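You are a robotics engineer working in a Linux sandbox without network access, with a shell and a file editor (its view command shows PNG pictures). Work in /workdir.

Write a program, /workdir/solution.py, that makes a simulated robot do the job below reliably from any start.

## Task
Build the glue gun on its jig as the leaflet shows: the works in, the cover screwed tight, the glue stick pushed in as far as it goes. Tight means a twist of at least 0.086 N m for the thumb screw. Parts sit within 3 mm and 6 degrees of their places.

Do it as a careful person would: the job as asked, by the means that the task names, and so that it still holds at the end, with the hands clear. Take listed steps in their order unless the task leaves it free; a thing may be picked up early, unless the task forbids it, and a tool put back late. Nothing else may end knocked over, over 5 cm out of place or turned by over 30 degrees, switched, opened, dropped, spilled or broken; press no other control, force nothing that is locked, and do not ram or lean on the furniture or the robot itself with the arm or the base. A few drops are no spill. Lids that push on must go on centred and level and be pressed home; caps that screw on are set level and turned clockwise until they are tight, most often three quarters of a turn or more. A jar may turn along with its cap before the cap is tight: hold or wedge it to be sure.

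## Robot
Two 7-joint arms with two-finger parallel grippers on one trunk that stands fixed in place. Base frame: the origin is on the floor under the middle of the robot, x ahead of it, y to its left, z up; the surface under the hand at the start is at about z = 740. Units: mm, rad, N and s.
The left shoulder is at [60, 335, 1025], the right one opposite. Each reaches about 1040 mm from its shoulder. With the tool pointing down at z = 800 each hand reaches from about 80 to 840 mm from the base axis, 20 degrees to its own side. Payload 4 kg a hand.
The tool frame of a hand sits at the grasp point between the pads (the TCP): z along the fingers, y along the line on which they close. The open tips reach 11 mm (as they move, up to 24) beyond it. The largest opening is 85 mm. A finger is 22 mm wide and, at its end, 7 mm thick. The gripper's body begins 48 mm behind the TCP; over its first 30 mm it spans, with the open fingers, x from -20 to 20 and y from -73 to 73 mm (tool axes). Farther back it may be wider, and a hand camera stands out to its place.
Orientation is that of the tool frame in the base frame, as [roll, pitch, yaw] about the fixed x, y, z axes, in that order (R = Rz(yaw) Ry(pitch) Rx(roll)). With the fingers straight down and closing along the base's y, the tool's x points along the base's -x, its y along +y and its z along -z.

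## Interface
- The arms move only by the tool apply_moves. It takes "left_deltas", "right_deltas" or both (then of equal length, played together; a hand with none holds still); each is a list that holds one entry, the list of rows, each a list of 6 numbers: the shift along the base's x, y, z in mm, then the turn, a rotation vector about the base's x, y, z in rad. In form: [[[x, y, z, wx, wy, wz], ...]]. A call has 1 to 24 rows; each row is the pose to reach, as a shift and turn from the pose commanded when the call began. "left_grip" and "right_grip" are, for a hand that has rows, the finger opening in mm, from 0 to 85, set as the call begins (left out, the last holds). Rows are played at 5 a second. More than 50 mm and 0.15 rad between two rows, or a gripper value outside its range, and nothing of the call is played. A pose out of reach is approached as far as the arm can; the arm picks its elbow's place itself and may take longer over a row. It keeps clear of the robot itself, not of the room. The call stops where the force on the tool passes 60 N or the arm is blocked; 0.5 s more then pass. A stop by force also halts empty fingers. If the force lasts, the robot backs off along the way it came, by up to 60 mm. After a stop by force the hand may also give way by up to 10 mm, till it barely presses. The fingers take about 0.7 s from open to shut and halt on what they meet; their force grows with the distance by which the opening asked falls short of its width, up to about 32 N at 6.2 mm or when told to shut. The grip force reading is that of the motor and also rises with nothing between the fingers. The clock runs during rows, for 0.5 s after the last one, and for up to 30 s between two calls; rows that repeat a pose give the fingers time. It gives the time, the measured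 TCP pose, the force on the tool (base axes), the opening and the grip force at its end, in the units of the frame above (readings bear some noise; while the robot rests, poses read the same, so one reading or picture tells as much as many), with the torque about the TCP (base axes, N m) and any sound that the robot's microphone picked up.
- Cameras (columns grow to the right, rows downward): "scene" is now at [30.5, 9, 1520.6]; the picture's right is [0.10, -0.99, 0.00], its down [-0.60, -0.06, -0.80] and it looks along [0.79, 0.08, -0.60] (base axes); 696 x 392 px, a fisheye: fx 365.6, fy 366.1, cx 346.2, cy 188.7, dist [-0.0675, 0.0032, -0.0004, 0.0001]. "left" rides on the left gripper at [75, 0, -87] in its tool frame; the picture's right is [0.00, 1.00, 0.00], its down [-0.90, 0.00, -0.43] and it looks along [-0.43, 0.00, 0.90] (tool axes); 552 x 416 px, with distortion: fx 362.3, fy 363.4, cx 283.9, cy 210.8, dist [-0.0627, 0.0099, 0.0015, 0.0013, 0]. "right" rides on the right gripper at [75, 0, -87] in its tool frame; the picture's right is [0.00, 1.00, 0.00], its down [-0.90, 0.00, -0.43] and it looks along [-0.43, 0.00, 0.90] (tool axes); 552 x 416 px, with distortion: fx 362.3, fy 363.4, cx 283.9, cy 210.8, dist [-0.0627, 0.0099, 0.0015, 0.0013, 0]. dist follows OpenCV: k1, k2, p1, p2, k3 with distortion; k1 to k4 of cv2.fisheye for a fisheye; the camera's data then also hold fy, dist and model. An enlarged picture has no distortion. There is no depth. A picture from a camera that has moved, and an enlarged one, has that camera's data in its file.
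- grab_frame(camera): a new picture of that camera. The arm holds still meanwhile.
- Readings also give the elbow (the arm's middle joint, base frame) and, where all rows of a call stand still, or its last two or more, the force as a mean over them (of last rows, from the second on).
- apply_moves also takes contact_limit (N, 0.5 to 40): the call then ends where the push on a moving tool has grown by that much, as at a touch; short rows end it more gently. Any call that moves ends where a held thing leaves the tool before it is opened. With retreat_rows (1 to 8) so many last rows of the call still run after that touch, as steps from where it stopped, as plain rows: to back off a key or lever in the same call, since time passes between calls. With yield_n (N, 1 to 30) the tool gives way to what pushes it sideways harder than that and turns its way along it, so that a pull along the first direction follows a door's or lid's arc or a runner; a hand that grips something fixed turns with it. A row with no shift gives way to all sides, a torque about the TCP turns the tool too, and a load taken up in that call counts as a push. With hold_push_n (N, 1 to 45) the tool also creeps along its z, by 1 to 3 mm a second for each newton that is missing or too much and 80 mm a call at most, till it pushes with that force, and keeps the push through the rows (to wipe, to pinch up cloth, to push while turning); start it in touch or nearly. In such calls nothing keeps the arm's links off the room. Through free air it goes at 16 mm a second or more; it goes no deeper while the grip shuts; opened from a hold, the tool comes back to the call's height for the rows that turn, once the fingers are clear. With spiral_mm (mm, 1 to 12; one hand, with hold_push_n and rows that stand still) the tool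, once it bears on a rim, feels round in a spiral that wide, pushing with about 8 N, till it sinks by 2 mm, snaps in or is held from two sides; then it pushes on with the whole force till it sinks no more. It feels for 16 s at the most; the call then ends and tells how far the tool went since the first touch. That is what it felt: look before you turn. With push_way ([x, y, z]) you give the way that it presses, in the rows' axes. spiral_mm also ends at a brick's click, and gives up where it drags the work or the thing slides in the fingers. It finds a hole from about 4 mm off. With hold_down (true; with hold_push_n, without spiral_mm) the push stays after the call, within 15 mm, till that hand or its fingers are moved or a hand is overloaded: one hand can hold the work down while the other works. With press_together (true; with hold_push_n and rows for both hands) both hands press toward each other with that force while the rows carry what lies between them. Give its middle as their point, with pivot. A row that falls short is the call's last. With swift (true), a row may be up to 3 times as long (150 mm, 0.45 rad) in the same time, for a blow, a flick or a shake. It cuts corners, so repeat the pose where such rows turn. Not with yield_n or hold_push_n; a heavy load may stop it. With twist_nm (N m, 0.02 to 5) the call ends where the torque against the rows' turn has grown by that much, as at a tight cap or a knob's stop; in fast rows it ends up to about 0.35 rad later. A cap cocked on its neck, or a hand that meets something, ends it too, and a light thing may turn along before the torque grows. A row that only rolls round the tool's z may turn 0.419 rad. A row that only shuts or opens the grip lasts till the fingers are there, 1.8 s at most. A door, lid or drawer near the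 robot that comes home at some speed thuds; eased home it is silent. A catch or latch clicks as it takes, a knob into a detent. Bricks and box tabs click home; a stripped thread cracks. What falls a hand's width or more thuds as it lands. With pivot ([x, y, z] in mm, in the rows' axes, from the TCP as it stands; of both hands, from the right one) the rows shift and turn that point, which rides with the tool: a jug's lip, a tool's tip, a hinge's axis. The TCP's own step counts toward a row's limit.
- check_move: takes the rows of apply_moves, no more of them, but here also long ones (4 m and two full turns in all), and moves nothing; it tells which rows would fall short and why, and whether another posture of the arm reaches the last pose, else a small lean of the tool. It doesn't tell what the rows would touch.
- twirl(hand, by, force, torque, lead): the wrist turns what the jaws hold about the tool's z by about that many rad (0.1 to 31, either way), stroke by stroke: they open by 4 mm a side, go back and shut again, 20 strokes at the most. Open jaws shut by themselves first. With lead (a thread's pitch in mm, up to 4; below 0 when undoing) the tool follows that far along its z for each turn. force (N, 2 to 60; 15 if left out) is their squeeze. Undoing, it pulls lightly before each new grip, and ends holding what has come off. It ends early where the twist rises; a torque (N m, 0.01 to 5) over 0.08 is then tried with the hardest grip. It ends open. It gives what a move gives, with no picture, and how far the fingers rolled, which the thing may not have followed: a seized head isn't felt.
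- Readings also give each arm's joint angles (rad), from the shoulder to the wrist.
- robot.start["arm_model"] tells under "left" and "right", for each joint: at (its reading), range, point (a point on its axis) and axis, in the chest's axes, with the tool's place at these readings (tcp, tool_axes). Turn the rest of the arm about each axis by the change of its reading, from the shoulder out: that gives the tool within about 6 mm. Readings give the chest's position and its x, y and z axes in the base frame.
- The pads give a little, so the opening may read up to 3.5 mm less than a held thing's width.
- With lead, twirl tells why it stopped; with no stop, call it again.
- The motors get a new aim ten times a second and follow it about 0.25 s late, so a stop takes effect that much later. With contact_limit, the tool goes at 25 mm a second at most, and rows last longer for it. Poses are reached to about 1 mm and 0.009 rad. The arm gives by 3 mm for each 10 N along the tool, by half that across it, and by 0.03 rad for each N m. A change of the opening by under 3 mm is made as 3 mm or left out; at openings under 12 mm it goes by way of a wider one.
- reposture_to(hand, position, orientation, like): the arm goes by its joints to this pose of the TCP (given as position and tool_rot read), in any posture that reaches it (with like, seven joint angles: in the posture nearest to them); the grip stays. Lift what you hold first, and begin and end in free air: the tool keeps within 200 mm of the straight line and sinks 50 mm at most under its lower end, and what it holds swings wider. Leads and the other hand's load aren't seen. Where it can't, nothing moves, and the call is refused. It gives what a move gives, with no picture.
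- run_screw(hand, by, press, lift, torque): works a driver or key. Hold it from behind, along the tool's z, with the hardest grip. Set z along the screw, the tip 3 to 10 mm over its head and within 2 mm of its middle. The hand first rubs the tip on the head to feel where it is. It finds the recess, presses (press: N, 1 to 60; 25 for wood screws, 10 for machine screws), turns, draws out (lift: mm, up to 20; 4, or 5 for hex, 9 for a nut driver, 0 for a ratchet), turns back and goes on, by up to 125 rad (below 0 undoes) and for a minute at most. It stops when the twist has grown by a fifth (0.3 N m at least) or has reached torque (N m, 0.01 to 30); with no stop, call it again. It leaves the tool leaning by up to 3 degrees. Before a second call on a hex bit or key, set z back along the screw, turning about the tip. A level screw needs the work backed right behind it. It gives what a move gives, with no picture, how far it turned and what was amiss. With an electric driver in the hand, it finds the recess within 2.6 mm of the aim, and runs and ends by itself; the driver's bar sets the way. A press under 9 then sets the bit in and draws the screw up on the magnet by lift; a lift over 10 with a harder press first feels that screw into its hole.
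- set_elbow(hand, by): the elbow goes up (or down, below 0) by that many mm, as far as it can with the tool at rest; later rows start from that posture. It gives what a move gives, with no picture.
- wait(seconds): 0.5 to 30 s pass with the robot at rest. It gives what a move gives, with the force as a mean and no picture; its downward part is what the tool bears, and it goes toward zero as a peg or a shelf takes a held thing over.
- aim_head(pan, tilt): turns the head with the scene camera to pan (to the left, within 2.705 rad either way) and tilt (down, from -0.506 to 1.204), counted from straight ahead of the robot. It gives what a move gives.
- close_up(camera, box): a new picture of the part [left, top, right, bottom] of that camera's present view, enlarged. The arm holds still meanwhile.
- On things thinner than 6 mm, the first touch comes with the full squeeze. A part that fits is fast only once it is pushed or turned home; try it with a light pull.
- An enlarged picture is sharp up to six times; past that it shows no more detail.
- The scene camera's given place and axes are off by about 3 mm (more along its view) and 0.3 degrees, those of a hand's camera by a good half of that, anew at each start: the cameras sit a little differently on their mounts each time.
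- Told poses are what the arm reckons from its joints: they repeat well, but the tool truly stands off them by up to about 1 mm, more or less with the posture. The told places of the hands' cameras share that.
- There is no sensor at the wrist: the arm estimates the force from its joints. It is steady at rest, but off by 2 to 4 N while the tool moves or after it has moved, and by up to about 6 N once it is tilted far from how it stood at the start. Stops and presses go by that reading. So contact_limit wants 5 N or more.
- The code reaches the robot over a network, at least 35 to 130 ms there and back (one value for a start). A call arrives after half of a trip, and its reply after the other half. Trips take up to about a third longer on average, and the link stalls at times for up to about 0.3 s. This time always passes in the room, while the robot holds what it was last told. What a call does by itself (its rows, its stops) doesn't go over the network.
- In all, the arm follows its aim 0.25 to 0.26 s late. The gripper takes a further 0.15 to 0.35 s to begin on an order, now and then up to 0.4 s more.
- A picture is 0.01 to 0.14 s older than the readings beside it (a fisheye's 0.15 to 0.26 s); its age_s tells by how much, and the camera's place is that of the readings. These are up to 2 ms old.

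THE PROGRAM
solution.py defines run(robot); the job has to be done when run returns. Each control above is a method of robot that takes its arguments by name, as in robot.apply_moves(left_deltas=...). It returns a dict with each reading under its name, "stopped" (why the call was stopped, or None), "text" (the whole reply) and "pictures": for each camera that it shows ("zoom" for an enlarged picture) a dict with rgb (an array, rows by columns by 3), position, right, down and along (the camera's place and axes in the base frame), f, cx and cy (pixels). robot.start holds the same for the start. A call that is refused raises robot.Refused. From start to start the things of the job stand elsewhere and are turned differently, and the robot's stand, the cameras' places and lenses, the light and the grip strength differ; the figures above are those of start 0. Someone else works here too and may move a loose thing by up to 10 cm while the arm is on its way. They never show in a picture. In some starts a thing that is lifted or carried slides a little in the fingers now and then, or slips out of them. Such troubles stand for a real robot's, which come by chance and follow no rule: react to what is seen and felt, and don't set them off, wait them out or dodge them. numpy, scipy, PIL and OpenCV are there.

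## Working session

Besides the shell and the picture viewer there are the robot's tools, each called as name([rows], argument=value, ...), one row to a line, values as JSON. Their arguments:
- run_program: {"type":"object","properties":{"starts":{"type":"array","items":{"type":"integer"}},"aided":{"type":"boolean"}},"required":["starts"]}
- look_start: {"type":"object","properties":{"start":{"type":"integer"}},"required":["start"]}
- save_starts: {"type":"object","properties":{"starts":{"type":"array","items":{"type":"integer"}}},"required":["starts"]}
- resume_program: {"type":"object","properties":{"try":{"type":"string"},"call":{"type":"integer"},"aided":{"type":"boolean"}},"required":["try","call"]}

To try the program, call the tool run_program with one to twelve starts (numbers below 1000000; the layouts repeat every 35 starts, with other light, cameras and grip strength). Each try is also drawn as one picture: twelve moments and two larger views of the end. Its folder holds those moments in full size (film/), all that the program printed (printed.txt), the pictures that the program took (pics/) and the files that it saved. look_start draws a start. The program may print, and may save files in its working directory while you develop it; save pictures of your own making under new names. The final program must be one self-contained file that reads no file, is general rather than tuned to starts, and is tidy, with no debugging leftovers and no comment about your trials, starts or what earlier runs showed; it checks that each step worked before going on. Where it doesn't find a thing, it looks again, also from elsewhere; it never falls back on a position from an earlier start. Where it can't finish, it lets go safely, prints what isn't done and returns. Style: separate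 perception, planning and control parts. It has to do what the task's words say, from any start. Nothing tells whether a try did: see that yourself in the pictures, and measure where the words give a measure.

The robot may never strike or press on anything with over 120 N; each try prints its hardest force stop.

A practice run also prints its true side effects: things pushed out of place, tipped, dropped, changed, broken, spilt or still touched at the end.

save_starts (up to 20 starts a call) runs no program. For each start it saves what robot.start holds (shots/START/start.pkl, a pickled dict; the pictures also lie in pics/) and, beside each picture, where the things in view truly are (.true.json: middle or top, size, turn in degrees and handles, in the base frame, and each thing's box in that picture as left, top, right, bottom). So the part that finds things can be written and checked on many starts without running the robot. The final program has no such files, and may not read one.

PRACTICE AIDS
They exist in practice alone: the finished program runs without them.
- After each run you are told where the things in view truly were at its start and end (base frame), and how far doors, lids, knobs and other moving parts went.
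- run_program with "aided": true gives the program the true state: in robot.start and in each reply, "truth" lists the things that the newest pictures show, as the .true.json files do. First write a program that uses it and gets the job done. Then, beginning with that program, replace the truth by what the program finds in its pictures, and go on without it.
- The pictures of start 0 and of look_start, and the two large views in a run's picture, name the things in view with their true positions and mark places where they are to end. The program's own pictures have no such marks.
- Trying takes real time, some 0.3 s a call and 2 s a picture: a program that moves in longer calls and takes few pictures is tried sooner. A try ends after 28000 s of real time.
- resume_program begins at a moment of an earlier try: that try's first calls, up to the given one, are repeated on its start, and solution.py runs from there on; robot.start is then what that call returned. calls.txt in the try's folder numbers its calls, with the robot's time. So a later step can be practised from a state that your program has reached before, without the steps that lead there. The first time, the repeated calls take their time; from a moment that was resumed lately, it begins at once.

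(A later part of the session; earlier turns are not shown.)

```bash
cd /workdir && cat src/70_job.py
```

```text
# ======================================================================================
# The job: looking
# ======================================================================================


class Stuck(Exception):
    """A step that cannot be done."""


class Bench:
    """The robot at its table: brings arms out and home, and looks for things."""

    def __init__(self, robot):
        self.robot, self.world = robot, World()
        self.arms = {side: Arm(robot, side) for side in SIGNS}
        self.arm, self.head = self.arms["left"], None

    def ground(self, *left_out):
        return Ground(self.world, *left_out)

    def park(self, *arms):
        for arm in arms:
            if gap(arm.pose, arm.home)[0] > 10:
                arm.travel(arm.home, self.ground())

    def use(self, side):
        """The arm of a side, with the other one out of its way."""
        self.arm = self.arms[side]
        self.park(*(arm for arm in self.arms.values() if arm is not self.arm))
        return self.arm

    def prepare(self):
        """Calibrate the cameras and find everything."""
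        self.park(*self.arms.values())
        for arm in self.arms.values():
            for aside in (0, 120, 240):
                if aside:
                    arm.travel(moved(arm.home, -aside * SIGNS[arm.side] * Y), self.ground())
                if arm.calibrate() > 0.55:
                    break
            self.park(arm)
        self.head, housing = Head(self.robot), self.world["housing"]
        self.find_large_things()
        rough = housing.pose
        housing.pose = refine(housing.kind, rough, self.views_of(housing.centre, 230, 115), 13, 1.5, 0.3)
        housing.pose = moved(levelled(housing.pose), Z * (JIG_TOP - housing.pose[2, 3]))
        housing.placed = True
        self.head.correction = shift(*apply(housing.pose, housing.shape.centre) - apply(rough, housing.shape.centre))
        for thing in self.world.known(housing):
            thing.pose = self.head.correction @ thing.pose
        self.world["jig"].pose = housing.pose
        for side, arm in self.arms.items():
            sign = SIGNS[side]
            arm.home[1, 3] = sign * min(sign * arm.home[1, 3], sign * self.world.middle[1] + 420)
        self.park(*self.arms.values())
        self.find_small_things()

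    def find_large_things(self):
        world = self.world
        things = [world[name] for name in ("housing", "cover", "right board", "left board", "leaflet")]
        for thing in things:
            thing.pose = thing.pose if thing.placed else None
        world.clutter = []
        for middle, radius in (((620, 0), 560), ((680, 150), 420), ((680, -150), 420)):
            wide = self.head.look(np.r_[middle, JIG_TOP], radius)
            find_fixtures(world, wide, self.head.look)
            world.clutter = world.clutter or find_clutter(world, wide)
            if all(thing.pose is not None for thing in things):
                return
        missing = [thing.name for thing in things if thing.pose is None]
        if missing != ["cover"]:
            raise Stuck("found no " + ", no ".join(missing))

    def find_small_things(self):
        world = self.world
        loose = [t for t in world.things.values() if not t.placed and t.name not in (*FIXTURES, "cover")]
        rows = ([self.head.look(world.middle + (x, y, 0), 160) for y in range(-450, 451, 150)]
                for x in (-40, -290, 150))
        find_parts(world, loose, rows)

    def survey(self, _):
        """Find all loose things anew with the head camera."""
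        self.park(*self.arms.values())
        self.find_large_things()
        self.find_small_things()

    def scan(self, part):
        """Search the table for a part with the hand cameras."""
        spots = itertools.product((360, 180, 0, -180, -360), (50, -110, -250))
        find_parts(self.world, [part], (self.views_of(self.world.middle + (x, y, 0), 290, 150, 1)
                                        for y, x in spots))

    def views_of(self, point, distance, radius, count=2, favoured=None):
        """Pictures of a point that one hand takes from different sides."""
        ground = self.ground()
        costs = {side: plan_view(side, arm.aim, point, distance, [], ground)[1]
                 - 2 * (arm is self.arm) - 20 * (arm is favoured) for side, arm in self.arms.items()}
        arm, views, eyes = self.use(min(costs, key=costs.get)), [], []
        for _ in range(count + 2):
            goal, cost = plan_view(arm.side, arm.aim, point, distance, eyes, ground)
            if len(views) < count and np.isfinite(cost):
                eyes.append(apply(goal, CAMERA))
                arm.travel(goal, ground, 85)
                view = arm.look(point, radius)
                view.pose = moved(view.pose, Z * np.median(arm.height_errors))
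                views += [view] * bool(view.off_centre(point) < 0.3)
        return views

    def inspect(self, part):
        """Measure a part and what lies around it from near by; returns whether it is there."""
        world, spot, rise = self.world, part.centre, None
        if part.name == "stick" and world.uppermost.overlaps(part.shape, part.pose):
            spot = apply(world["housing"].pose, (105, 0, BORE))
        views = self.views_of(spot, *((230, 115) if part.shape.reach > 60 else (180, 55)))
        if not views:
            return False
        anchor = world["jig"] if part.name == "cover" else world.uppermost
        if anchor in world.near(spot, 40):
            rise = remeasure_anchor(world, anchor, spot, views)
        T = measure_part(world, part, views)
        if T is None:
            return False
        part.pose, part.sure = T, True
        flat = lying_flat(world, part) if rise is None else None
        if flat is not None:
            part.pose, rise = flat, apply(flat, part.shape.centre)[2] - part.centre[2]
        if rise is not None:
            self.arm.height_errors.append(np.median(self.arm.height_errors) + rise)
        remeasure_around(world, part, views)
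        return True

    def gauge_housing(self, arm):
        """Measure the housing as an arm sees it that cannot do so while it holds its load."""
        housing = self.world["housing"]
        views = self.views_of(housing.centre, 230, 115, favoured=arm)
        remeasure_anchor(self.world, housing, housing.centre, views)

    def locate(self, part):
        """Measure a part where it was last seen, or else search for it."""
        if part.pose is not None and self.inspect(part):
            return
        for search in (self.survey, self.scan) * 2:
            part.pose = None
            search(part)
            for guess in part.guesses[:3]:
                part.pose, part.sure = guess, False
                if self.inspect(part):
                    return
        part.pose = None
        raise Stuck(f"the {part.name} is nowhere to be seen")


# ======================================================================================
# The job: handling
# ======================================================================================

HOVER = 30.0


class Handler:
    """Picks parts up, puts them in or down, and works on them."""

    def __init__(self, bench):
        self.bench, self.world = bench, bench.world
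        self.part = self.in_hand = self.width = None

    @property
    def arm(self):
        return self.bench.arm

    def straddle(self, part, transfer):
        """Bring the open fingers round a part; returns its pose in the hand if that worked."""
        arm, shape = self.bench.use(transfer.side), part.shape
        T, others = transfer.start, self.world.blockers(part, part.centre)
        above = moved(backed(T @ transfer.grasp, 12), 23 * Z)
        if not arm.travel(above, self.bench.ground(), transfer.opening):
            return None
        view = arm.look(apply(T @ transfer.grasp, 15 * Z), min(25 + shape.reach, 90))
        T = fit(shape, T, [view], (1, 1, 0.3, 0.01, 0.01, 1 / shape.reach), NEAR_REACHES, others)
        part.quality = evidence(shape, T, [view], others), gap(T, transfer.start)
        if evidence(shape, T, [view], others)[0] < 0.3:
            return None
        hand = T @ transfer.grasp
        arm.feel(line(arm.aim, backed(hand, 12), 5) + line(backed(hand, 12), hand, 3), 9)
        x, _, z = apply(inverse(hand), arm.pose[:3, 3])
        if np.hypot(x, z) < 2.5:
            return shift(-x, 0, -z) @ inverse(transfer.grasp)
        self.withdraw()
        return None

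    def withdraw(self):
        arm = self.arm
        arm.follow(line(arm.aim, backed(arm.aim, 12), 4)
                   + line(backed(arm.aim, 12), moved(backed(arm.aim, 12), 25 * Z), 9))

    def pick(self, part, transfer):
        """Grip a part and lift it; returns whether it came along."""
        in_hand = self.straddle(part, transfer)
        if in_hand is not None:
            width = self.arm.jaws(0)
            if abs(width - transfer.width) < 1.5 or transfer.end is None and width > 3:
                self.part, self.width = part, round(width, 0) if transfer.end is None else transfer.width
                self.note_grip(in_hand)
                self.arm.move(moved(self.arm.aim, 25 * Z), 8)
                if self.holds():
                    return True
            self.release(transfer.opening)
        part.sure = False
        return False

    def note_grip(self, in_hand):
        self.in_hand, self.arm.load = in_hand, apply(in_hand, self.part.shape.corners)

    def holds(self):
        """Whether the part is still between the fingers; if so, its pose is brought up to date."""
        there = abs(self.arm.width - self.width) < 3
        if there:
            self.part.pose = self.arm.pose @ self.in_hand
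        return there

    def release(self, opening):
        self.arm.jaws(opening)
        self.part, self.arm.load = None, np.zeros((0, 3))
        self.withdraw()

    def hand_for(self, T):
        """The hand pose that brings the held part to T."""
        return T @ inverse(self.in_hand)

    def carry(self, T):
        """Take the held part to T; returns whether it got there."""
        return self.arm.travel(self.hand_for(T), self.bench.ground(self.part)) and self.holds()

    def sight(self, anchor, goal, doubt):
        """Hover over a goal, and measure the held part and its anchor in the same picture.

        Returns the goal as corrected, or None if the part cannot be brought there.
        """
        arm, part = self.arm, self.part
        if not self.carry(moved(goal, HOVER * Z)):
            return None
        point = apply(self.hand_for(goal), 15 * Z) + 0.6 * HOVER * Z
        view = arm.look(point, min(30 + part.shape.reach, 90))
        part.pose = measure_held(part, arm.pose, view, doubt)
        self.note_grip(inverse(arm.pose) @ part.pose)
        if anchor:
            tie = inverse(anchor.pose) @ goal
            remeasure_anchor(self.world, anchor, point, [view])
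            goal = anchor.pose @ tie
        hand = self.hand_for(goal)[None]
        ground = self.bench.ground(part)
        cost = (ground.cramp(moved(hand, 2 * Z), self.width, self.width + 1)
                + ground.strain(arm.side, moved(hand, 20 * Z) @ shift(z=8)))
        return goal if np.isfinite(cost).all() else None

    def lower(self, T, beyond):
        """Lower the held part until it touches or is beyond T; returns how far above T it is."""
        arm, hand = self.arm, self.hand_for(T)
        arm.touch(pose(arm.aim[:3, :3], np.r_[arm.aim[:2, 3], hand[2, 3] - beyond]), 9)
        return arm.pose[2, 3] - hand[2, 3]

    def wiggle(self, size, degrees, pivot):
        """Feel around with the part barely pressed down, so that it can drop in."""
        arm = self.arm
        base = moved(arm.aim, Z * (arm.pose[2, 3] - arm.aim[2, 3] - 0.5))
        offsets = [shift(*pivot) @ turn(Z, degrees * k) @ shift(*-pivot) for k in (0, 0.5, -0.5, 1, -1)]
        offsets += [shift(*point) for point in circle((0, 0, 0), Z, 2 * size, 8)] + [np.eye(4)]
        arm.follow([offset @ base for offset in offsets for _ in range(2)])

    def put(self, transfer):
        """Put the held part where the transfer ends; returns whether it found its way in."""
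        arm, part, anchor, goal = self.arm, self.part, transfer.anchor, transfer.end
        snug, enough = {"screw": (0.6, 4.0), "cover": (1.3, 1.3)}.get(part.kind.name, (2.2, 2.2))
        for attempt in range(3):
            goal = self.sight(anchor, goal, attempt > 0)
            if goal is None:
                break
            arm.move(moved(self.hand_for(goal), (HOVER - 4) * Z))
            height = self.lower(goal, 2 if anchor else 0.5)
            for size in (1.0, 1.6):
                if anchor and height > snug and self.holds():
                    pivot = apply(goal, (*BOSSES[0], 0) if part.name == "cover" else (0, 0, 0))
                    self.wiggle(size, size * min(2.5, 100 / part.shape.reach), pivot)
                    height = self.lower(goal, 2)
            if not self.holds():
                break
            if height <= enough or not anchor or attempt == 2 and height < enough + 1.5:
                self.release(opening_for(self.width, True))
                return True
            arm.move(moved(arm.aim, 12 * Z), 6)
        self.lay_down()
        return False

    def feed(self, transfer):
        """Thread the held stick into the rear of the gun, feeling for the opening."""
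        arm, cover = self.arm, self.world["cover"]
        over = shift(-105, 0, 6) @ inverse(self.world["housing"].pose) @ transfer.end
        if self.sight(cover, self.world["housing"].pose @ over, True) is not None:
            gun = self.world["housing"].pose
            start, way = gun @ shift(105, 0, -6) @ over, -gun[:3, 0]
            offsets = [(0, 0, 0), *circle((0, 0, 0), way, 3.6, 6), *circle((0, 0, 0), way, 7, 8)]
            for offset in offsets if self.carry(start) else ():
                hand = self.hand_for(moved(start, offset))
                arm.move(hand, 6)
                arm.touch(moved(hand, 60 * way), 9, 4)
                if not self.holds():
                    break
                if (arm.pose - hand)[:3, 3] @ way > 45:
                    return self.drive(self.hand_for(moved(start, (STICK_OUT - STICK_HOME) * way)), way, 13)
                arm.move(hand, 6)
        self.lay_down()

    def drive(self, home, way, force):
        """Push the held stick on until it stops, the hand then being at home, and let it go."""
        arm = self.arm
        arm.move(moved(home, way * (way @ (arm.aim - home)[:3, 3])), 2)
        for more in (0, 5, 10):
            arm.touch(moved(home, 40 * way), force + more)
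            if not self.holds() or way @ (home - arm.pose)[:3, 3] < 2:
                break
        arm.move(moved(arm.aim, way * (way @ (arm.pose - arm.aim)[:3, 3])))
        self.release(opening_for(self.width, True))

    def push_stick(self, stick, transfer, force):
        """Grip the stick where it juts out of the gun, and push it further in."""
        in_hand = self.straddle(stick, transfer)
        if in_hand is not None:
            self.arm.jaws(0)
            self.part, self.width, self.in_hand = stick, transfer.width, in_hand
            self.drive(self.hand_for(transfer.end), -self.world["housing"].pose[:3, 0], force)

    def lay_down(self):
        """Set whatever the hand holds down on a free spot, the same way up."""
        part = self.part
        if self.holds():
            T = plan_rest(self.world, part, self.arm.side, self.in_hand, self.width)
            if self.carry(moved(T, HOVER * Z)):
                self.lower(T, 8)
        if not self.holds():
            T = self.arm.pose @ self.in_hand
            below = Relief(self.world.bodies(part), 0.0).under(apply(T, part.shape.points))
            part.pose = part.kind.resting(T, np.percentile(below, 80))
        part.sure = False
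        self.release(self.width + 15)

    def press(self, side, hand, force):
        """Press down with the shut fingers from a hand pose."""
        arm = self.bench.use(side)
        if arm.travel(moved(hand, 8 * Z), self.bench.ground(), 0):
            arm.touch(moved(hand, -30 * Z), force, 2)
            self.withdraw()

    def swing(self, part, transfer):
        """Push a part that turns on a pin to where the transfer ends, between the open fingers."""
        if self.straddle(part, transfer) is not None:
            self.arm.move(transfer.end @ transfer.grasp, 1.5)
            self.withdraw()

    def stroke(self, point, first, degrees):
        """Turn a screw clockwise, let go and swing back; returns whether the fingers held it."""
        arm, upright = self.arm, first[2, 2] < -0.9999
        angles = np.linspace(0, degrees, int(np.ceil(degrees / (22 if upright else 8))) + 1)
        poses = [shift(*point) @ turn(Z, -angle) @ shift(*-point) @ first for angle in angles]
        held = abs(arm.jaws(0) - 16) < 2 and not arm.follow(poses[1:]) and abs(arm.width - 16) < 2
        arm.jaws(25)
        return held and not arm.follow(poses[-2::-1] + [first])

    def turn_screw(self, screw, boss, count):
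        """Give a screw count turns; returns whether it then stands still under a full grip."""
        world, ground = self.world, self.bench.ground(screw)
        cover = world["cover"]
        point = apply(cover.pose, (*boss, 0))
        strokes = plan_strokes(point, ground, self.arm.side)
        if strokes is None:
            raise Stuck(f"no hand can turn the {screw.name}")
        arm = self.bench.use(strokes.side)

        def look():
            view = arm.look(point + HEAD * Z, 42)
            remeasure_anchor(world, cover, point, [view])
            return knurl_phase(view, apply(cover.pose, (*boss, HEAD)))

        if not arm.travel(moved(strokes.first, 20 * Z), self.bench.ground(), 25):
            return False
        look()
        first = moved(strokes.first, apply(cover.pose, (*boss, 0)) - point)
        point, phases = apply(cover.pose, (*boss, 0)), []
        arm.move(moved(first, 18 * Z))
        arm.touch(first, 9)
        sweeps = [strokes.sweep] * int(np.ceil(360 * count / strokes.sweep))
        if gap(arm.pose, first)[0] < 2.5 and all(self.stroke(point, first, s) for s in sweeps):
            screw.pose = world["housing"].pose @ screw_at(boss, 0)
            phases = [look() for _ in range(2) if self.stroke(point, first, 50)]
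        self.withdraw()
        return len(phases) == 2 and alike(*phases) > 0.5


# ======================================================================================
# The job: its steps
# ======================================================================================


class Job:
    def __init__(self, robot):
        self.bench = Bench(robot)
        self.world, self.hands = self.bench.world, Handler(self.bench)

    @property
    def gun(self):
        return self.world["housing"].pose

    def error(self, part, place):
        """The shift and the turn (degrees) by which a part is off a place, in the gun's frame."""
        T = part.kind.nearest(inverse(self.gun) @ part.pose, place)
        return np.split(difference(T, place) * np.repeat([1, 180 / np.pi], 3), 2)

    def within(self, part, place, aside, above, degrees):
        offset, turned = self.error(part, place)
        return np.hypot(*offset[:2]) < aside and offset[2] < above and np.linalg.norm(turned) < degrees

    def bring(self, part, places, done, put=None):
        """Move a part to places in the gun's frame until done() holds; returns the tries made."""
        bench, shunned = self.bench, {side: [] for side in SIGNS}
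        part.placed = False
        for tries in range(14):
            bench.locate(part)
            if done():
                part.placed = True
                return tries
            goal = Place([self.gun @ place for place in places], self.world.uppermost)
            ground, side = bench.ground(part), bench.arm.side
            transfer = (plan_transfer(part.kind, part.pose, goal, stages_for(self.world, part),
                                      ground, side, shunned)
                        or plan_scoop(part, ground, side, shunned))
            if transfer is None:
                part.pose = None if tries % 2 else part.pose
                part.sure = False
            elif not self.hands.pick(part, transfer):
                shunned[transfer.side].append(transfer.start @ transfer.grasp)
            elif transfer.end is None:
                self.hands.lay_down()
            elif transfer.final and put:
                put(transfer)
            else:
                self.hands.put(transfer)
        raise Stuck(f"the {part.name} does not get to its place")

    def fit_work(self, name):
        """Put one of the works into the housing; returns whether it had to be moved."""
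        part, seat = self.world[name], seat_of(name)
        above, degrees = {"cell": (7, 10), "trigger": (1.8, 25)}.get(name, (1.6, 5))
        tries = self.bring(part, [shift(z=4.5 * (name == "cell")) @ seat],
                           lambda: self.within(part, seat, 2.2, above, degrees))
        if name == "cell":
            self.press_cell()
        if name == "trigger":
            self.align_trigger(3.5)
        return tries > 0

    def press_cell(self):
        cell, seat = self.world["cell"], seat_of("cell")
        for force in (22, 32, 40, 40, 40, None):
            if self.within(cell, seat, 2.2, 1.2, 2):
                return
            if force:
                T = cell.kind.nearest(cell.pose, self.gun @ seat)
                point = apply(T, (0, np.clip(600 * T[2, 1], -22, 22), 0)) + 9 * Z
                side, hand = plan_press(point, self.bench.ground(cell), self.bench.arm.side)
                self.hands.press(side, hand, force)
                cell.pose = self.gun @ seat
                self.bench.locate(cell)
        raise Stuck("the cell does not go home")

    def align_trigger(self, tolerance):
        """Swing the trigger on its pin until it points as the leaflet shows."""
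        bench, trigger, seat = self.bench, self.world["trigger"], seat_of("trigger")
        shunned = {side: [] for side in SIGNS}
        for attempt in range(8):
            angle = self.error(trigger, seat)[1][2]
            if abs(angle) < tolerance + 0.25 * attempt:
                return
            goal = nudged(trigger.pose, np.r_[0, 0, 0, -Z * np.radians(angle + 2.2 * np.sign(angle))])
            transfer = plan_transfer(LEVER, trigger.pose, Place([goal], None), [],
                                     bench.ground(trigger), bench.arm.side, shunned, True)
            if transfer:
                self.hands.swing(trigger, transfer)
                shunned[transfer.side].append(transfer.start @ transfer.grasp)
            bench.inspect(trigger)
        raise Stuck("the trigger stays askew")

    def check_works(self):
        for _ in range(4):
            if not any([self.fit_work(name) for name in WORKS]):
                return
        raise Stuck("the works do not stay in their places")

    def fit_cover(self):
        bench, cover, seat = self.bench, self.world["cover"], shift(z=COVER_TOP)

        def make_ready():
            bench.locate(cover)
            if np.linalg.norm(cover.centre - self.world["housing"].centre) > 160:
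                arm = bench.arm
                self.check_works()
                bench.gauge_housing(arm)

        def put(transfer):
            if not self.hands.put(transfer):
                make_ready()

        def seated():
            heights = apply(cover.pose, np.c_[BOSSES, np.zeros(3)])[:, 2] - JIG_TOP - COVER_TOP
            cover.heights = heights
            return self.within(cover, seat, 4, 3, 3) and heights.max() < 1.5

        make_ready()
        self.bring(cover, [seat], seated, put)
        cover.pose = moved(levelled(cover.pose), Z * (JIG_TOP + COVER_TOP - cover.pose[2, 3]))
        cover.placed = False
        self.world.move(self.world["housing"], cover.pose @ inverse(seat))
        cover.placed = True

    def fit_screw(self, screw, boss):
        seat, still = screw_at(boss, 0), False
        for _ in range(8):
            self.bring(screw, [screw_at(boss, LET_GO)], lambda: self.within(screw, seat, 5, 12, 20))
            rise = self.error(screw, seat)[0][2]
            if still and rise < 1.3:
                return
            still = self.hands.turn_screw(screw, boss, np.clip(rise / PITCH + 0.6, 0.8, 7))
        raise Stuck(f"the {screw.name} does not get tight")

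    def fit_stick(self):
        bench, stick, home = self.bench, self.world["stick"], stick_at(STICK_HOME)
        shunned = {side: [] for side in SIGNS}

        def entered():
            offset, turned = self.error(stick, stick_at(0))
            return offset[0] < 60 and np.hypot(*offset[1:]) < 9 and np.linalg.norm(turned) < 9

        for force in (15, 20, 25, 30, 30, None):
            self.bring(stick, [stick_at(STICK_OUT), stick_at(20), home], entered, self.hands.feed)
            if self.within(stick, home, 1.8, 3, 4):
                return
            transfer = force and plan_transfer(stick.kind, stick.pose, Place([self.gun @ home], None), [],
                                               bench.ground(stick), bench.arm.side, shunned, True)
            if transfer:
                self.hands.push_stick(stick, transfer, force)
        raise Stuck("the stick does not go home")

    def finish(self):
        if not any(self.bench.inspect(self.world["trigger"]) for _ in range(3)):
            raise Stuck("the trigger is not to be seen")
        self.align_trigger(2.5)

    def steps(self):
        yield "the survey of the table", self.bench.prepare
        for name in WORKS:
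            yield "the " + name, partial(self.fit_work, name)
        yield "the cover", self.fit_cover
        for screw, boss in zip(self.world.screws, BOSSES):
            yield "the " + screw.name, partial(self.fit_screw, screw, boss)
        yield "the glue stick", self.fit_stick
        yield "the last check of the trigger", self.finish

    def trouble_with(self, action):
        """Carry out an action; returns what kept it from its end, if anything did."""
        try:
            action()
        except Exception as reason:
            return reason
        return None

    def let_go(self):
        if self.hands.part:
            self.hands.lay_down()
        self.bench.park(*self.bench.arms.values())

    def run(self):
        steps, failures = list(self.steps()), 0
        while steps and failures < 2:
            trouble = self.trouble_with(steps[0][1])
            if trouble:
                failures += 1
                self.trouble_with(self.let_go)
            else:
                steps, failures = steps[1:], 0
        if steps:
            print(f"Stopped: {trouble}. Not done:", ", ".join(name for name, _ in steps))
        self.trouble_with(self.let_go)


def run(robot):
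    Job(robot).run()
```

```bash
cd /workdir && cat src/40_survey.py && cat src/60_control.py
```

```text
# ======================================================================================
# Perception: where the things are
# ======================================================================================


class Thing:
    """One of the things of the job, and the pose in which it was last seen."""

    def __init__(self, name, kind):
        self.name, self.kind, self.shape = name, kind, kind.shape
        self.pose, self.sure, self.placed = None, False, False
        self.guesses = []

    @property
    def centre(self):
        return apply(self.pose, self.shape.centre)

    def overlaps(self, shape, T):
        """Whether a good part of the main body of the shape at T lies inside this thing."""
        body = shape.points[shape.owner[shape.edge] == 0]
        core = apply(inverse(self.pose) @ T, 0.6 * body[::3] + 0.4 * shape.solids[0].centre)
        return (np.min([s.distance(core) for s in self.shape.solids], axis=0) < 1).mean() > 0.25


class World:
    def __init__(self):
        self.things = {name: Thing(name, KINDS[name]) for name in KINDS if name != "screw"}
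        self.screws = [Thing(f"screw {i + 1}", KINDS["screw"]) for i in range(len(BOSSES))]
        self.things.update({screw.name: screw for screw in self.screws})
        self.clutter = []

    def __getitem__(self, name):
        return self.things[name]

    @property
    def uppermost(self):
        """The half of the gun that can be seen from above."""
        return self["cover" if self["cover"].placed else "housing"]

    @property
    def middle(self):
        """The middle of the work place."""
        jig = self["jig"].pose
        return np.array([620, 0, JIG_TOP]) if jig is None else apply(jig, JIG_MIDDLE)

    def in_reach(self, point):
        return 280 < point[0] < 900 and abs(point[1] - self.middle[1]) < 490

    def known(self, *left_out):
        return [t for t in self.things.values() if t.pose is not None and t not in left_out]

    def bodies(self, *left_out):
        return [(t.shape, t.pose) for t in self.known(*left_out)] + self.clutter

    def near(self, point, radius, *left_out):
        return [t for t in self.known(*left_out)
                if np.linalg.norm(apply(t.pose, t.shape.points) - point, axis=1).min() < radius]

    def taken(self, shape, T, *left_out):
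        """Whether a small thing at T would lie inside another."""
        return any(t.overlaps(shape, T) for t in self.known(*left_out)
                   if t.name not in ("housing", "leaflet"))

    def move(self, thing, T):
        """Note a new pose of a thing; the housing and what is fitted to it move as one."""
        change = T @ np.linalg.inv(thing.pose)
        together = [t for t in self.known() if t.placed]
        for t in together if thing.placed else [thing]:
            t.pose = change @ t.pose

    def blockers(self, thing, point):
        """What may hide a thing that lies at the point; whatever it stands on is sunk a little."""
        return [(t.shape, moved(t.pose, -0.8 * Z * (t.name in FIXTURES)), 0.0)
                for t in self.near(point, thing.shape.reach + 25, thing)]


class Relief:
    """How high things reach above each spot of the table, with a margin around them."""

    CORNER, CELL, CELLS = np.array([200, -650]), 0.5, (1400, 2600)

    def __init__(self, bodies, margin):
        solids = [(apply(T, s.corners), s.radius + margin) for shape, T in bodies for s in shape.solids
                  if shape is not KINDS["leaflet"].shape]
        ring = circle((0, 0, 0), Z, 2, 12)[:, :2]
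        self.heights = np.full(self.CELLS[::-1], TABLE + margin, np.float32)
        for corners, radius in sorted(solids, key=lambda solid: solid[0][:, 2].max() + solid[1]):
            grown = (corners[:, None, :2] + ring * radius).reshape(-1, 2)
            hull = cv2.convexHull(np.round((grown - self.CORNER) / self.CELL).astype(np.int32))
            cv2.fillConvexPoly(self.heights, hull, corners[:, 2].max() + radius)

    @classmethod
    def cells(cls, points):
        x, y = (np.clip((points[..., i] - cls.CORNER[i]) / cls.CELL + 0.5, 0, cls.CELLS[i] - 1)
                .astype(np.int32) for i in (0, 1))
        return y * cls.CELLS[0] + x

    def under(self, points):
        return self.heights.take(self.cells(points))

    def settled(self, kind, T, eye):
        """The pose at which a thing that looks like T from the eye lies on something."""
        ray = apply(T, kind.shape.centre) - eye
        for floor in (COVER_TOP + JIG_TOP, *FLOORS):
            T = moved(T, ray * (floor - kind.shape.base(T)) / ray[2])
            borne = abs(self.under(apply(T, kind.shape.points)) - floor) < 2
            if borne.mean() > 2.5 / max(kind.shape.reach, 20):
                break
        return T


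def find_large(thing, floor, spots, span, rivals, world, wide, look):
    """Find a large thing within span of the spots but off its rivals, and measure it enlarged."""
    kind, best, results = thing.kind, [], []
    shunned = [t.centre for t in world.known() if t.name in rivals]
    found = [(score, T) for spot in spots
             for score, T in match(kind, [wide], spot, span, [floor], attitudes(kind, wide.cell))
             if all(np.linalg.norm(apply(T, kind.shape.centre) - point) > 90 for point in shunned)]
    for score, T in sorted(found, key=lambda item: -item[0]):
        if score > 0.6 * max(item[0] for item in found) and all(max(gap(T, P)) > 20 for P in best):
            best.append(T)
    for T in best[:3] + thing.guesses[:1]:
        centre = apply(T, kind.shape.centre)
        view, others = look(centre, 1.15 * kind.shape.reach), world.blockers(thing, centre)
        T, ray = refine(kind, T, [view], 12, 3, 4, others), centre - view.eye
        results.append((evidence(kind.shape, T, [view], others)[1],
                        moved(T, ray * (floor - kind.shape.bottom(T)) / ray[2])))
    thing.guesses = [T for length, T in sorted(results, key=lambda item: -item[0]) if length > 0]
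    thing.pose = next(iter(thing.guesses), None)


def find_fixtures(world, wide, look):
    """Find the housing on its jig, the cover, the boards and the leaflet."""
    cues = Cues(wide, wide.cast(wide.middle, TABLE), 4.0)

    def search(name, floor, rivals, spots=None, span=40):
        if world[name].pose is None:
            if spots is None:
                spots = [spot for _, spot in cues.spots(KINDS[name], floor) if world.in_reach(spot)]
            find_large(world[name], floor, spots, span, rivals, world, cues, look)

    search("housing", JIG_TOP, ["cover"])
    if world["jig"].pose is None:
        world["jig"].pose = world["housing"].pose
    everywhere = np.array(list(itertools.product((460, 700), range(-480, 481, 240), [BOARD_TOP])))
    search("cover", BOARD_TOP, ["housing"], everywhere, 124)
    search("right board", TABLE, ["jig", "left board"])
    search("left board", TABLE, ["jig", "right board"])
    search("leaflet", TABLE, [], [world.middle + (260, 0, 100)], 160)


def find_clutter(world, wide):
    """Mounds that stand for the large things on the table that are no part of the job."""
    cell, mounds = 5.0, []
    points = np.stack(np.meshgrid(np.arange(330, 950, cell), np.arange(-700, 700, cell), TABLE), -1)[:, :, 0]
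    covered = colour_maps(wide.sample(wide.light, points))["table"] < 0.3
    known = [(t.shape, t.pose, 8.0) for t in world.known()]
    covered &= wide.sees(points.reshape(-1, 3), known).reshape(covered.shape)
    depth = cell * cv2.distanceTransform(covered.astype(np.uint8), cv2.DIST_L2, 5)
    for least, rim, height in ((35, 35, 50), (45, 20, 125)):
        count, labels = cv2.connectedComponents((depth > least).astype(np.uint8))
        for k in range(1, count):
            grown = (points[labels == k][:, None] + circle((0, 0, 0), Z, 2 * rim, 8)).reshape(-1, 3)[:, :2]
            mound = prism(grown[ConvexHull(grown).vertices], TABLE, TABLE + height, "table")
            mounds.append((Shape([mound], (), 1000), np.eye(4)))
    return mounds


def sightings(world, parts, views):
    """Scored poses of whatever looks like one of the parts, by its colours and then its edges."""
    bodies, found = world.bodies(*parts), []
    relief = Relief(bodies, 0.0)
    hiding = [(t.shape, t.pose, -1.0) for t in world.known(*parts)
              if t.name in ("leaflet", "cover", "housing")]
    cues = [Cues(view, view.cast(view.size / 2, BOARD_TOP), 1.2, bodies) for view in views]
    for kind, count in Counter(part.kind for part in parts).items():
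        likely = [(9.0, apply(world["right board"].pose, CRADLE))] * (kind.name == "stick")
        spots = [(response, spot, c) for c in cues
                 for response, spot in c.spots(kind, BOARD_TOP) + likely
                 if world.in_reach(spot) and relief.under(spot) < CRUISE - 25
                 and c.view.frames(spot) and c.view is min(views, key=lambda v: v.off_centre(spot))]
        for _, spot, c in sorted(spots, key=lambda item: -item[0])[:4 + 3 * count]:
            span = 8 + 0.5 * kind.shape.reach
            for _, T in match(kind, [c], spot, span, [BOARD_TOP], attitudes(kind, c.cell))[:2]:
                T = relief.settled(kind, T, c.view.eye)
                T = fit(kind.shape, T, [c.view], (2, 2, 0.01, 1e-4, 1e-4, 0.1), (2, 1.5, 1, 1))
                if world.in_reach(apply(T, kind.shape.centre)):
                    found.append((c.votes(kind.shape, T, hiding).item(), kind, T))
    return [item for item in found if item[0] > 0.5 * item[1].shape.reach]


def find_parts(world, parts, batches):
    """Give each of the parts its likeliest poses in batches of views; no two share a place."""
    found = [item for views in batches for item in sightings(world, parts, views)]
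    for part in parts:
        part.pose, part.sure, part.guesses = None, False, []
    for score, kind, T in sorted(found, key=lambda item: -item[0]):
        if not world.taken(kind.shape, T):
            wanted = [part for part in parts if part.kind is kind]
            for part in [part for part in wanted if part.pose is None][:1] or wanted:
                if all(gap(T, P)[0] > 12 for P in part.guesses):
                    part.guesses.append(T)
                    part.pose = part.guesses[0]
    find_parts.found = found


def colour_share(shape, T, cues, others):
    """The share of a shape's outline that has its colour on the inside."""
    shares = []
    for c in cues:
        trace = Trace(c.view, shape, T, others)
        inside = np.round(c.place(trace.points - 1.5 * trace.side)).astype(int) + c.BORDER
        tints = np.array([c.layer(s.colour) for s in shape.solids])[trace.owner]
        shares.extend(c.maps[tints, inside[:, 1], inside[:, 0]][trace.outline])
    return np.mean(shares) if shares else 0.0


def flattened(kind, T):
    """The pose near T in which a part could rest on a flat top."""
    ups = np.array([(T @ S)[:3, :3] @ rest[2, :3] for S in kind.symmetries for rest in kind.rests])
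    centre = apply(T, kind.shape.centre)
    return shift(*centre) @ tipped(ups[ups[:, 2].argmax()], Z) @ shift(*-centre) @ T


def seatings(world, part):
    """The poses near a part's last one in which the gun holds it: on a pin, in a hole or a bore."""
    poses = []
    if part.name == "trigger":
        poses = [seat_of("trigger") @ turn(Z, angle) @ part.kind.rests[0] for angle in range(-28, 29, 4)]
    elif part.name == "stick" and world["cover"].placed:
        poses = [stick_at(STICK_HOME + out) for out in range(0, 100, 7)]
    elif part.kind.name == "screw" and world["cover"].placed:
        poses = [screw_at(boss, rise) for boss in BOSSES for rise in (0, 1.5, 3, THREAD, 7, 9.5)]
    poses = [world["housing"].pose @ T for T in poses]
    return [T for T in poses
            if np.linalg.norm(apply(T, part.shape.centre) - part.centre) < 12 + part.shape.reach]


def measure_part(world, part, views):
    """The pose of a part that lies near its last one, however it is turned; None if it is gone.

    Of the poses that explain the pictures about equally well, a seated one, a flat one and the
    one in which the part was left are preferred; one that leans on nothing is unlikely.
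    """
    kind, shape, spot = part.kind, part.shape, part.centre
    around, others = world.near(spot, 70, part), world.blockers(part, spot)
    known = [(t.shape, t.pose) for t in around if t.placed or t.name in FIXTURES]
    span, bottom, results = 13 + shape.reach / 5, shape.bottom(part.pose), []
    relief = Relief([(t.shape, t.pose) for t in around], 1.5)

    def note(T, odds, seated=False):
        share, length = evidence(shape, T, views, others)
        distance, angle = gap(kind.nearest(T, part.pose), part.pose)
        expected = seated or part.sure and distance < 4 and angle < 25
        results.append(((length + 10) * odds * (1 + 0.2 * expected), share, expected, T))

    def consider(T, flat, reaches=FAR_REACHES if shape.reach > 25 else NEAR_REACHES):
        T = fit(shape, T, views, (3, 3, 3, *[1e-3 if flat else 0.15] * 2, 0.15), reaches, others, 0.4)
        note(T, 1.12 if flat else 1.0 if np.ptp(relief.under(apply(T, shape.points))) > 2 else 0.8)

    for seat in seatings(world, part):
        T = fit(shape, seat, views, (max(0.2, shape.reach / 25 - 1), 0.2, 0.5, 0.004, 0.004, 0.04),
                (FAR_REACHES if shape.reach > 60 else NEAR_REACHES), others, 0.4,
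                world["housing"].pose[:3, :3])
        note(T, 1.25, True)
    shut_in = results and part.name in WORKS and world["cover"].placed
    for leaning in (False, True):
        cell = np.clip(shape.reach / 24, 0.8, 1.6) * (1.5 if leaning else 1)
        cues = [Cues(view, spot, cell, known) for view in views]
        if shut_in:
            break
        floors = np.arange(max(TABLE - 3, bottom - 0.8 * span), bottom + 0.8 * span, cell)
        found = match(kind, cues, spot, span, floors, attitudes(kind, cell, leaning),
                      () if leaning else others)
        for T in [T for _, T in found] + [flattened(kind, part.pose)] * (not leaning):
            consider(T, not leaning)
        for *_, T in sorted(results, key=lambda result: -result[0])[:2]:
            consider(T, False)
            consider(flattened(kind, results[-1][-1]), True, NEAR_REACHES[-3:])
        if max(results, key=lambda result: result[0])[1] > 0.6 or shape.reach > 60:
            break
        spot, span, bottom = apply(found[0][1], shape.centre), 9, shape.bottom(found[0][1])
    _, share, expected, T = max(results, key=lambda result: result[0])
    glossy = kind.name == "cover" or kind.name == "screw" and world.uppermost in around
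    colour = max(colour_share(shape, T, cues, others), 0.3 * glossy) + 0.2 * expected
    part.quality = share, colour, leaning
    taken = shape.reach < 60 and not expected and world.taken(shape, T, part)
    there = share > 0.3 and colour > 0.25 and share + colour > 0.85
    return kind.rolled(T) if there and not taken else None


def lying_flat(world, part):
    """The part's pose set flat on the floor under it, if that is how it lies."""
    T = flattened(part.kind, part.pose)
    under = Relief(world.bodies(part), 0.0).under(apply(T, part.shape.points))
    drop = min([floor - part.shape.base(T) for floor in FLOORS if (abs(under - floor) < 1).any()],
               key=abs, default=np.inf)
    level = gap(T, part.pose)[1] < max(1.0, 40 / part.shape.reach)
    return moved(T, drop * Z) if level and abs(drop) < 2.6 else None


def remeasure_around(world, part, views):
    """Correct the poses of the loose things near a part from views of it."""
    for thing in world.near(part.centre, part.shape.reach + 30, part):
        if not thing.placed and thing.name not in ("jig", "housing", "leaflet"):
            others = world.blockers(thing, part.centre)
            T = fit(thing.shape, thing.pose, views, (2, 2, 0.5, 0.002, 0.002, 2 / thing.shape.reach),
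                    FAR_REACHES, others, 0.4)
            share, length = evidence(thing.shape, T, views, others)
            if share > 0.45 and length > max(15, evidence(thing.shape, thing.pose, views, others)[1]):
                thing.pose = T


def measure_held(part, hand, view, doubt):
    """The pose of a part that the hand holds; it may have turned or slid between the pads."""
    shape, pads = part.shape, apply(hand, (0, 0, tip_depth(0) - 6))
    lever = max(shape.reach / 20, 1)

    def best(starts, spread):
        poses = [fit(shape, T, [view], spread, NEAR_REACHES, axes=hand[:3, :3]) for T in starts]
        return max([(*evidence(shape, T, [view]), T) for T in poses], key=lambda result: result[1])

    swivels = (0, 4, -4, 8, -8) if part.name == "trigger" else (0,)
    firm = best([part.pose @ turn(Z, angle) for angle in swivels],
                (0.8, 0.8, 0.4, 0.02 / lever, 0.03 / lever, 0.03))
    starts, poor = [firm[2]], firm[0] < (0.7 if doubt else 0.52)
    upright = unit(np.cross(hand[:3, 1], pads - view.eye))
    for distance, angle in itertools.product(range(-9, 10, 3), (-18, 0, 18)) if poor else ():
        swung = shift(*pads) @ turn(hand[:3, 1], angle / lever) @ shift(*-pads) @ firm[2]
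        starts.append(moved(swung, distance * upright))
    slid = best(starts, (3, 0.8, 3, 0.02 / lever, 0.15 / lever, 0.03))
    part.quality = firm[:2], slid[:2]
    return slid[2] if slid[0] > max(0.45, firm[0] + 0.1) and slid[1] > 1.2 * firm[1] + 4 else firm[2]


def remeasure_anchor(world, anchor, point, views):
    """Correct the pose of a flat thing of known height from views of the place at a point.

    The views are then corrected in turn; returns by how much they were raised.
    """
    shape, height = anchor.shape, anchor.pose[2, 3]
    others = [(t.shape, t.pose, 0.5) for t in world.near(point, 110, anchor)
              if t.shape.bottom(t.pose) > shape.bottom(anchor.pose) + 1 and t.name != "leaflet"]
    T = fit(shape, anchor.pose, views, (1, 1, 1, 0.001, 0.001, 0.01), NEAR_REACHES, others,
            0.4 * (len(views) - 1))
    if evidence(shape, T, views, others)[0] < 0.6:
        found = refine(anchor.kind, anchor.pose, views, 4, 1, 1, others)
        T = max(T, found, key=lambda P: evidence(shape, P, views, others)[1])
    anchor.quality = evidence(shape, T, views, others)
    if anchor.quality[0] < 0.3:
        return 0.0
    world.move(anchor, moved(levelled(T), Z * (height - T[2, 3])))
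    for view in views:
        seen = fit(shape, T, [view], (0.4, 0.4, 0.2, 1e-4, 1e-4, 0.002), (0.6, 0.4, 0.3), others)
        view.pose = anchor.pose @ inverse(seen) @ view.pose
    return height - T[2, 3]


def knurl_phase(view, top):
    """How the 18 lobes of a screw's head stand, as a complex number; top is its upper middle."""
    angle = np.linspace(0, 2 * np.pi, 360, endpoint=False)
    ring = np.c_[np.cos(angle), np.sin(angle), 0 * angle]
    points = np.array([top + radius * ring - depth * Z
                       for radius, depth in ((7.2, 0), (7.6, 0.4), (7.9, 1), (7.9, 3), (7.9, 5))])
    tone = np.log(view.sample(view.light, points) + 0.01)
    tone -= gaussian_filter1d(tone, 12, axis=1, mode="wrap")
    return np.einsum("rac,a->rc", tone, np.exp(18j * angle)).ravel() / len(angle)


def alike(first, second):
    """1 if the lobes stand the same in two pictures, -1 if they have turned by half a lobe."""
    return np.vdot(first, second).real / (np.linalg.norm(first) * np.linalg.norm(second) + 1e-12)
# ======================================================================================
# Control: the cameras and the arms
# ======================================================================================


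class Camera:
    def __init__(self, robot, name):
        self.robot, self.name = robot, name
        self.lens = robot.start["pictures"][name]
        self.size = np.array(self.lens["rgb"].shape[1::-1])
        self.correction, self.gain = np.eye(4), np.ones(3)

    def pixel_of(self, point, T):
        """Where a point lies in the plain picture when the camera stands at T, and its scale."""
        lens, local = self.lens, apply(inverse(T), point)
        ray = local[:2] / max(local[2], 1.0)
        radius = np.linalg.norm(ray) + 1e-9
        if lens["model"] == "fisheye":
            angle = np.arctan(radius)
            ray *= angle / radius * np.polyval([*lens["dist"][::-1], 1], angle ** 2)
        else:
            ray *= np.polyval([*lens["dist"][1::-1], 1], min(radius, 1) ** 2)
        place = ray * (lens["f"], lens["fy"]) + (lens["cx"], lens["cy"])
        return place, lens["f"] / np.linalg.norm(local)

    def close_up(self, centre, radius, T, aspect):
        place, scale = self.pixel_of(centre, T)
        half = np.minimum(max(34, radius * scale) * np.array([aspect, 1]), self.size / 2 - 1)
        place = np.clip(place, half, self.size - 1 - half)
        frame = [int(value) for value in np.r_[place - half, place + half].round()]
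        return self.robot.close_up(camera=self.name, box=frame)["pictures"]["zoom"]


class Head(Camera):
    def __init__(self, robot):
        super().__init__(robot, "scene")
        robot.aim_head(pan=0.0, tilt=0.85)
        self.pose = camera_pose(robot.grab_frame(camera="scene")["pictures"]["scene"])
        spot = np.array([400, 0, TABLE])
        self.gain = white_balance(self.look(spot, 400), spot, (50, 300))

    def look(self, centre, radius):
        return View(self.close_up(centre, radius, self.pose, 1.0), self.correction, self.gain)


class Arm(Camera):
    """An arm with its gripper and camera. aim is the pose that the robot was last told."""

    def __init__(self, robot, side):
        super().__init__(robot, side)
        self.side = side
        self.read(robot.start)
        self.aim, self.samples = self.pose, 6
        self.mount = inverse(self.pose) @ camera_pose(self.lens)
        self.home = hand_pose((380, 430 * SIGNS[side], 1040), 65 * SIGNS[side])
        self.load = np.zeros((0, 3))
        self.height_errors = [0.5]

    def read(self, reply):
        turned = Rotation.from_euler("xyz", reply[self.side + "_tool_rot"]).as_matrix()
        self.pose = pose(turned, reply[self.side + "_position"])
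        self.width = reply[self.side + "_width"]
        self.force = np.array(reply[self.side + "_wrist_force"])
        self.roll = -SIGNS[self.side] * np.degrees(reply[self.side + "_joint angles"][6])
        return reply["stopped"]

    def play(self, rows, grip=None, **options):
        options[self.side + "_deltas"] = [np.asarray(rows, float).tolist()]
        if grip is not None:
            options[self.side + "_grip"] = float(min(grip, 85))
        return self.read(self.robot.apply_moves(**options))

    def follow(self, poses, grip=None, free=False, **options):
        """Pass through the poses; returns why the robot stopped short, if it did."""
        for first in range(0, len(poses), 22):
            part, before = poses[first:first + 22], self.aim
            stopped = self.play([difference(T, before) for T in part], grip, **options)
            self.aim = part[-1]
            distance, angle = gap(self.pose, self.aim)
            if stopped and "row's line" in stopped:
                passed = [T for A, B in zip([before, *part], part) for T in line(A, B, 0.1)]
                self.aim = min(passed, key=lambda T: np.hypot(*gap(T, self.pose)))
                self.samples = min(self.samples, 4)
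            elif stopped or max(distance, 2 * angle) > (4 if free else 10):
                self.aim, self.samples = self.pose, 1
            elif free and part[-1] is poses[-1]:
                self.samples = min(self.samples + 1, 12)
                self.aim = nudged(self.aim, difference(self.pose, self.aim) / self.samples)
            if stopped:
                return stopped
        return None

    def move(self, goal, step=20.0, **options):
        """Go straight to the goal."""
        return self.follow(line(self.aim, goal, step) + [goal], **options)

    def feel(self, poses, force):
        """Pass through the poses until something pushes back; returns whether it did.

        A stop that leaves no push behind was a jolt in the arm's own joints.
        """
        while True:
            before = self.pose[:3, 3]
            if not self.follow(poses, contact_limit=force):
                return False
            way = self.pose[:3, 3] - before
            if np.linalg.norm(way) < 2 or self.force @ unit(way) < -3.5:
                return True
            poses = poses[np.argmin([gap(T, self.aim)[0] for T in poses]):]

    def touch(self, goal, force, step=3.0):
        """Go straight towards the goal until something pushes back; returns whether it did."""
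        return self.feel(line(self.aim, goal, step), force)

    def travel(self, goal, ground, grip=None):
        """Go to the goal over everything on the table; returns whether the hand got there."""
        for _ in range(2):
            outline = np.vstack([*hand_skin(0, 85), self.load])
            route = plan_route(self.side, self.roll, self.aim, goal, outline, ground)
            if self.follow(route, grip, free=True):
                return False
            distance, angle = gap(self.pose, goal)
            if distance < 4 and angle < 2:
                return True
        return False

    def jaws(self, width):
        self.play([np.zeros(6)], width)
        return self.width

    def look(self, centre, radius):
        picture = self.close_up(centre, radius, self.pose @ self.mount, self.size[0] / self.size[1])
        view = View(picture, self.pose @ self.correction @ inverse(self.pose), self.gain)
        view.blockers = [(finger_shape(round(self.width)), self.pose, 0.5)]
        return view

    def calibrate(self):
        """Learn the camera's colour cast and its true place; returns how well that went."""
        spot = np.r_[self.pose[:2, 3], TABLE]
        self.gain = self.gain * white_balance(self.look(spot, 80), spot, (50, 50))
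        self.correction, views, widths = np.eye(4), [], []
        for width in (44, 22):
            widths.append(self.jaws(width))
            view = self.look(apply(self.pose, 12 * Z), width / 2 + 8)
            view.pose, view.blockers = inverse(self.pose) @ view.pose, []
            views.append(view)
        self.correction, share = mount_error(widths, views)
        return share
```

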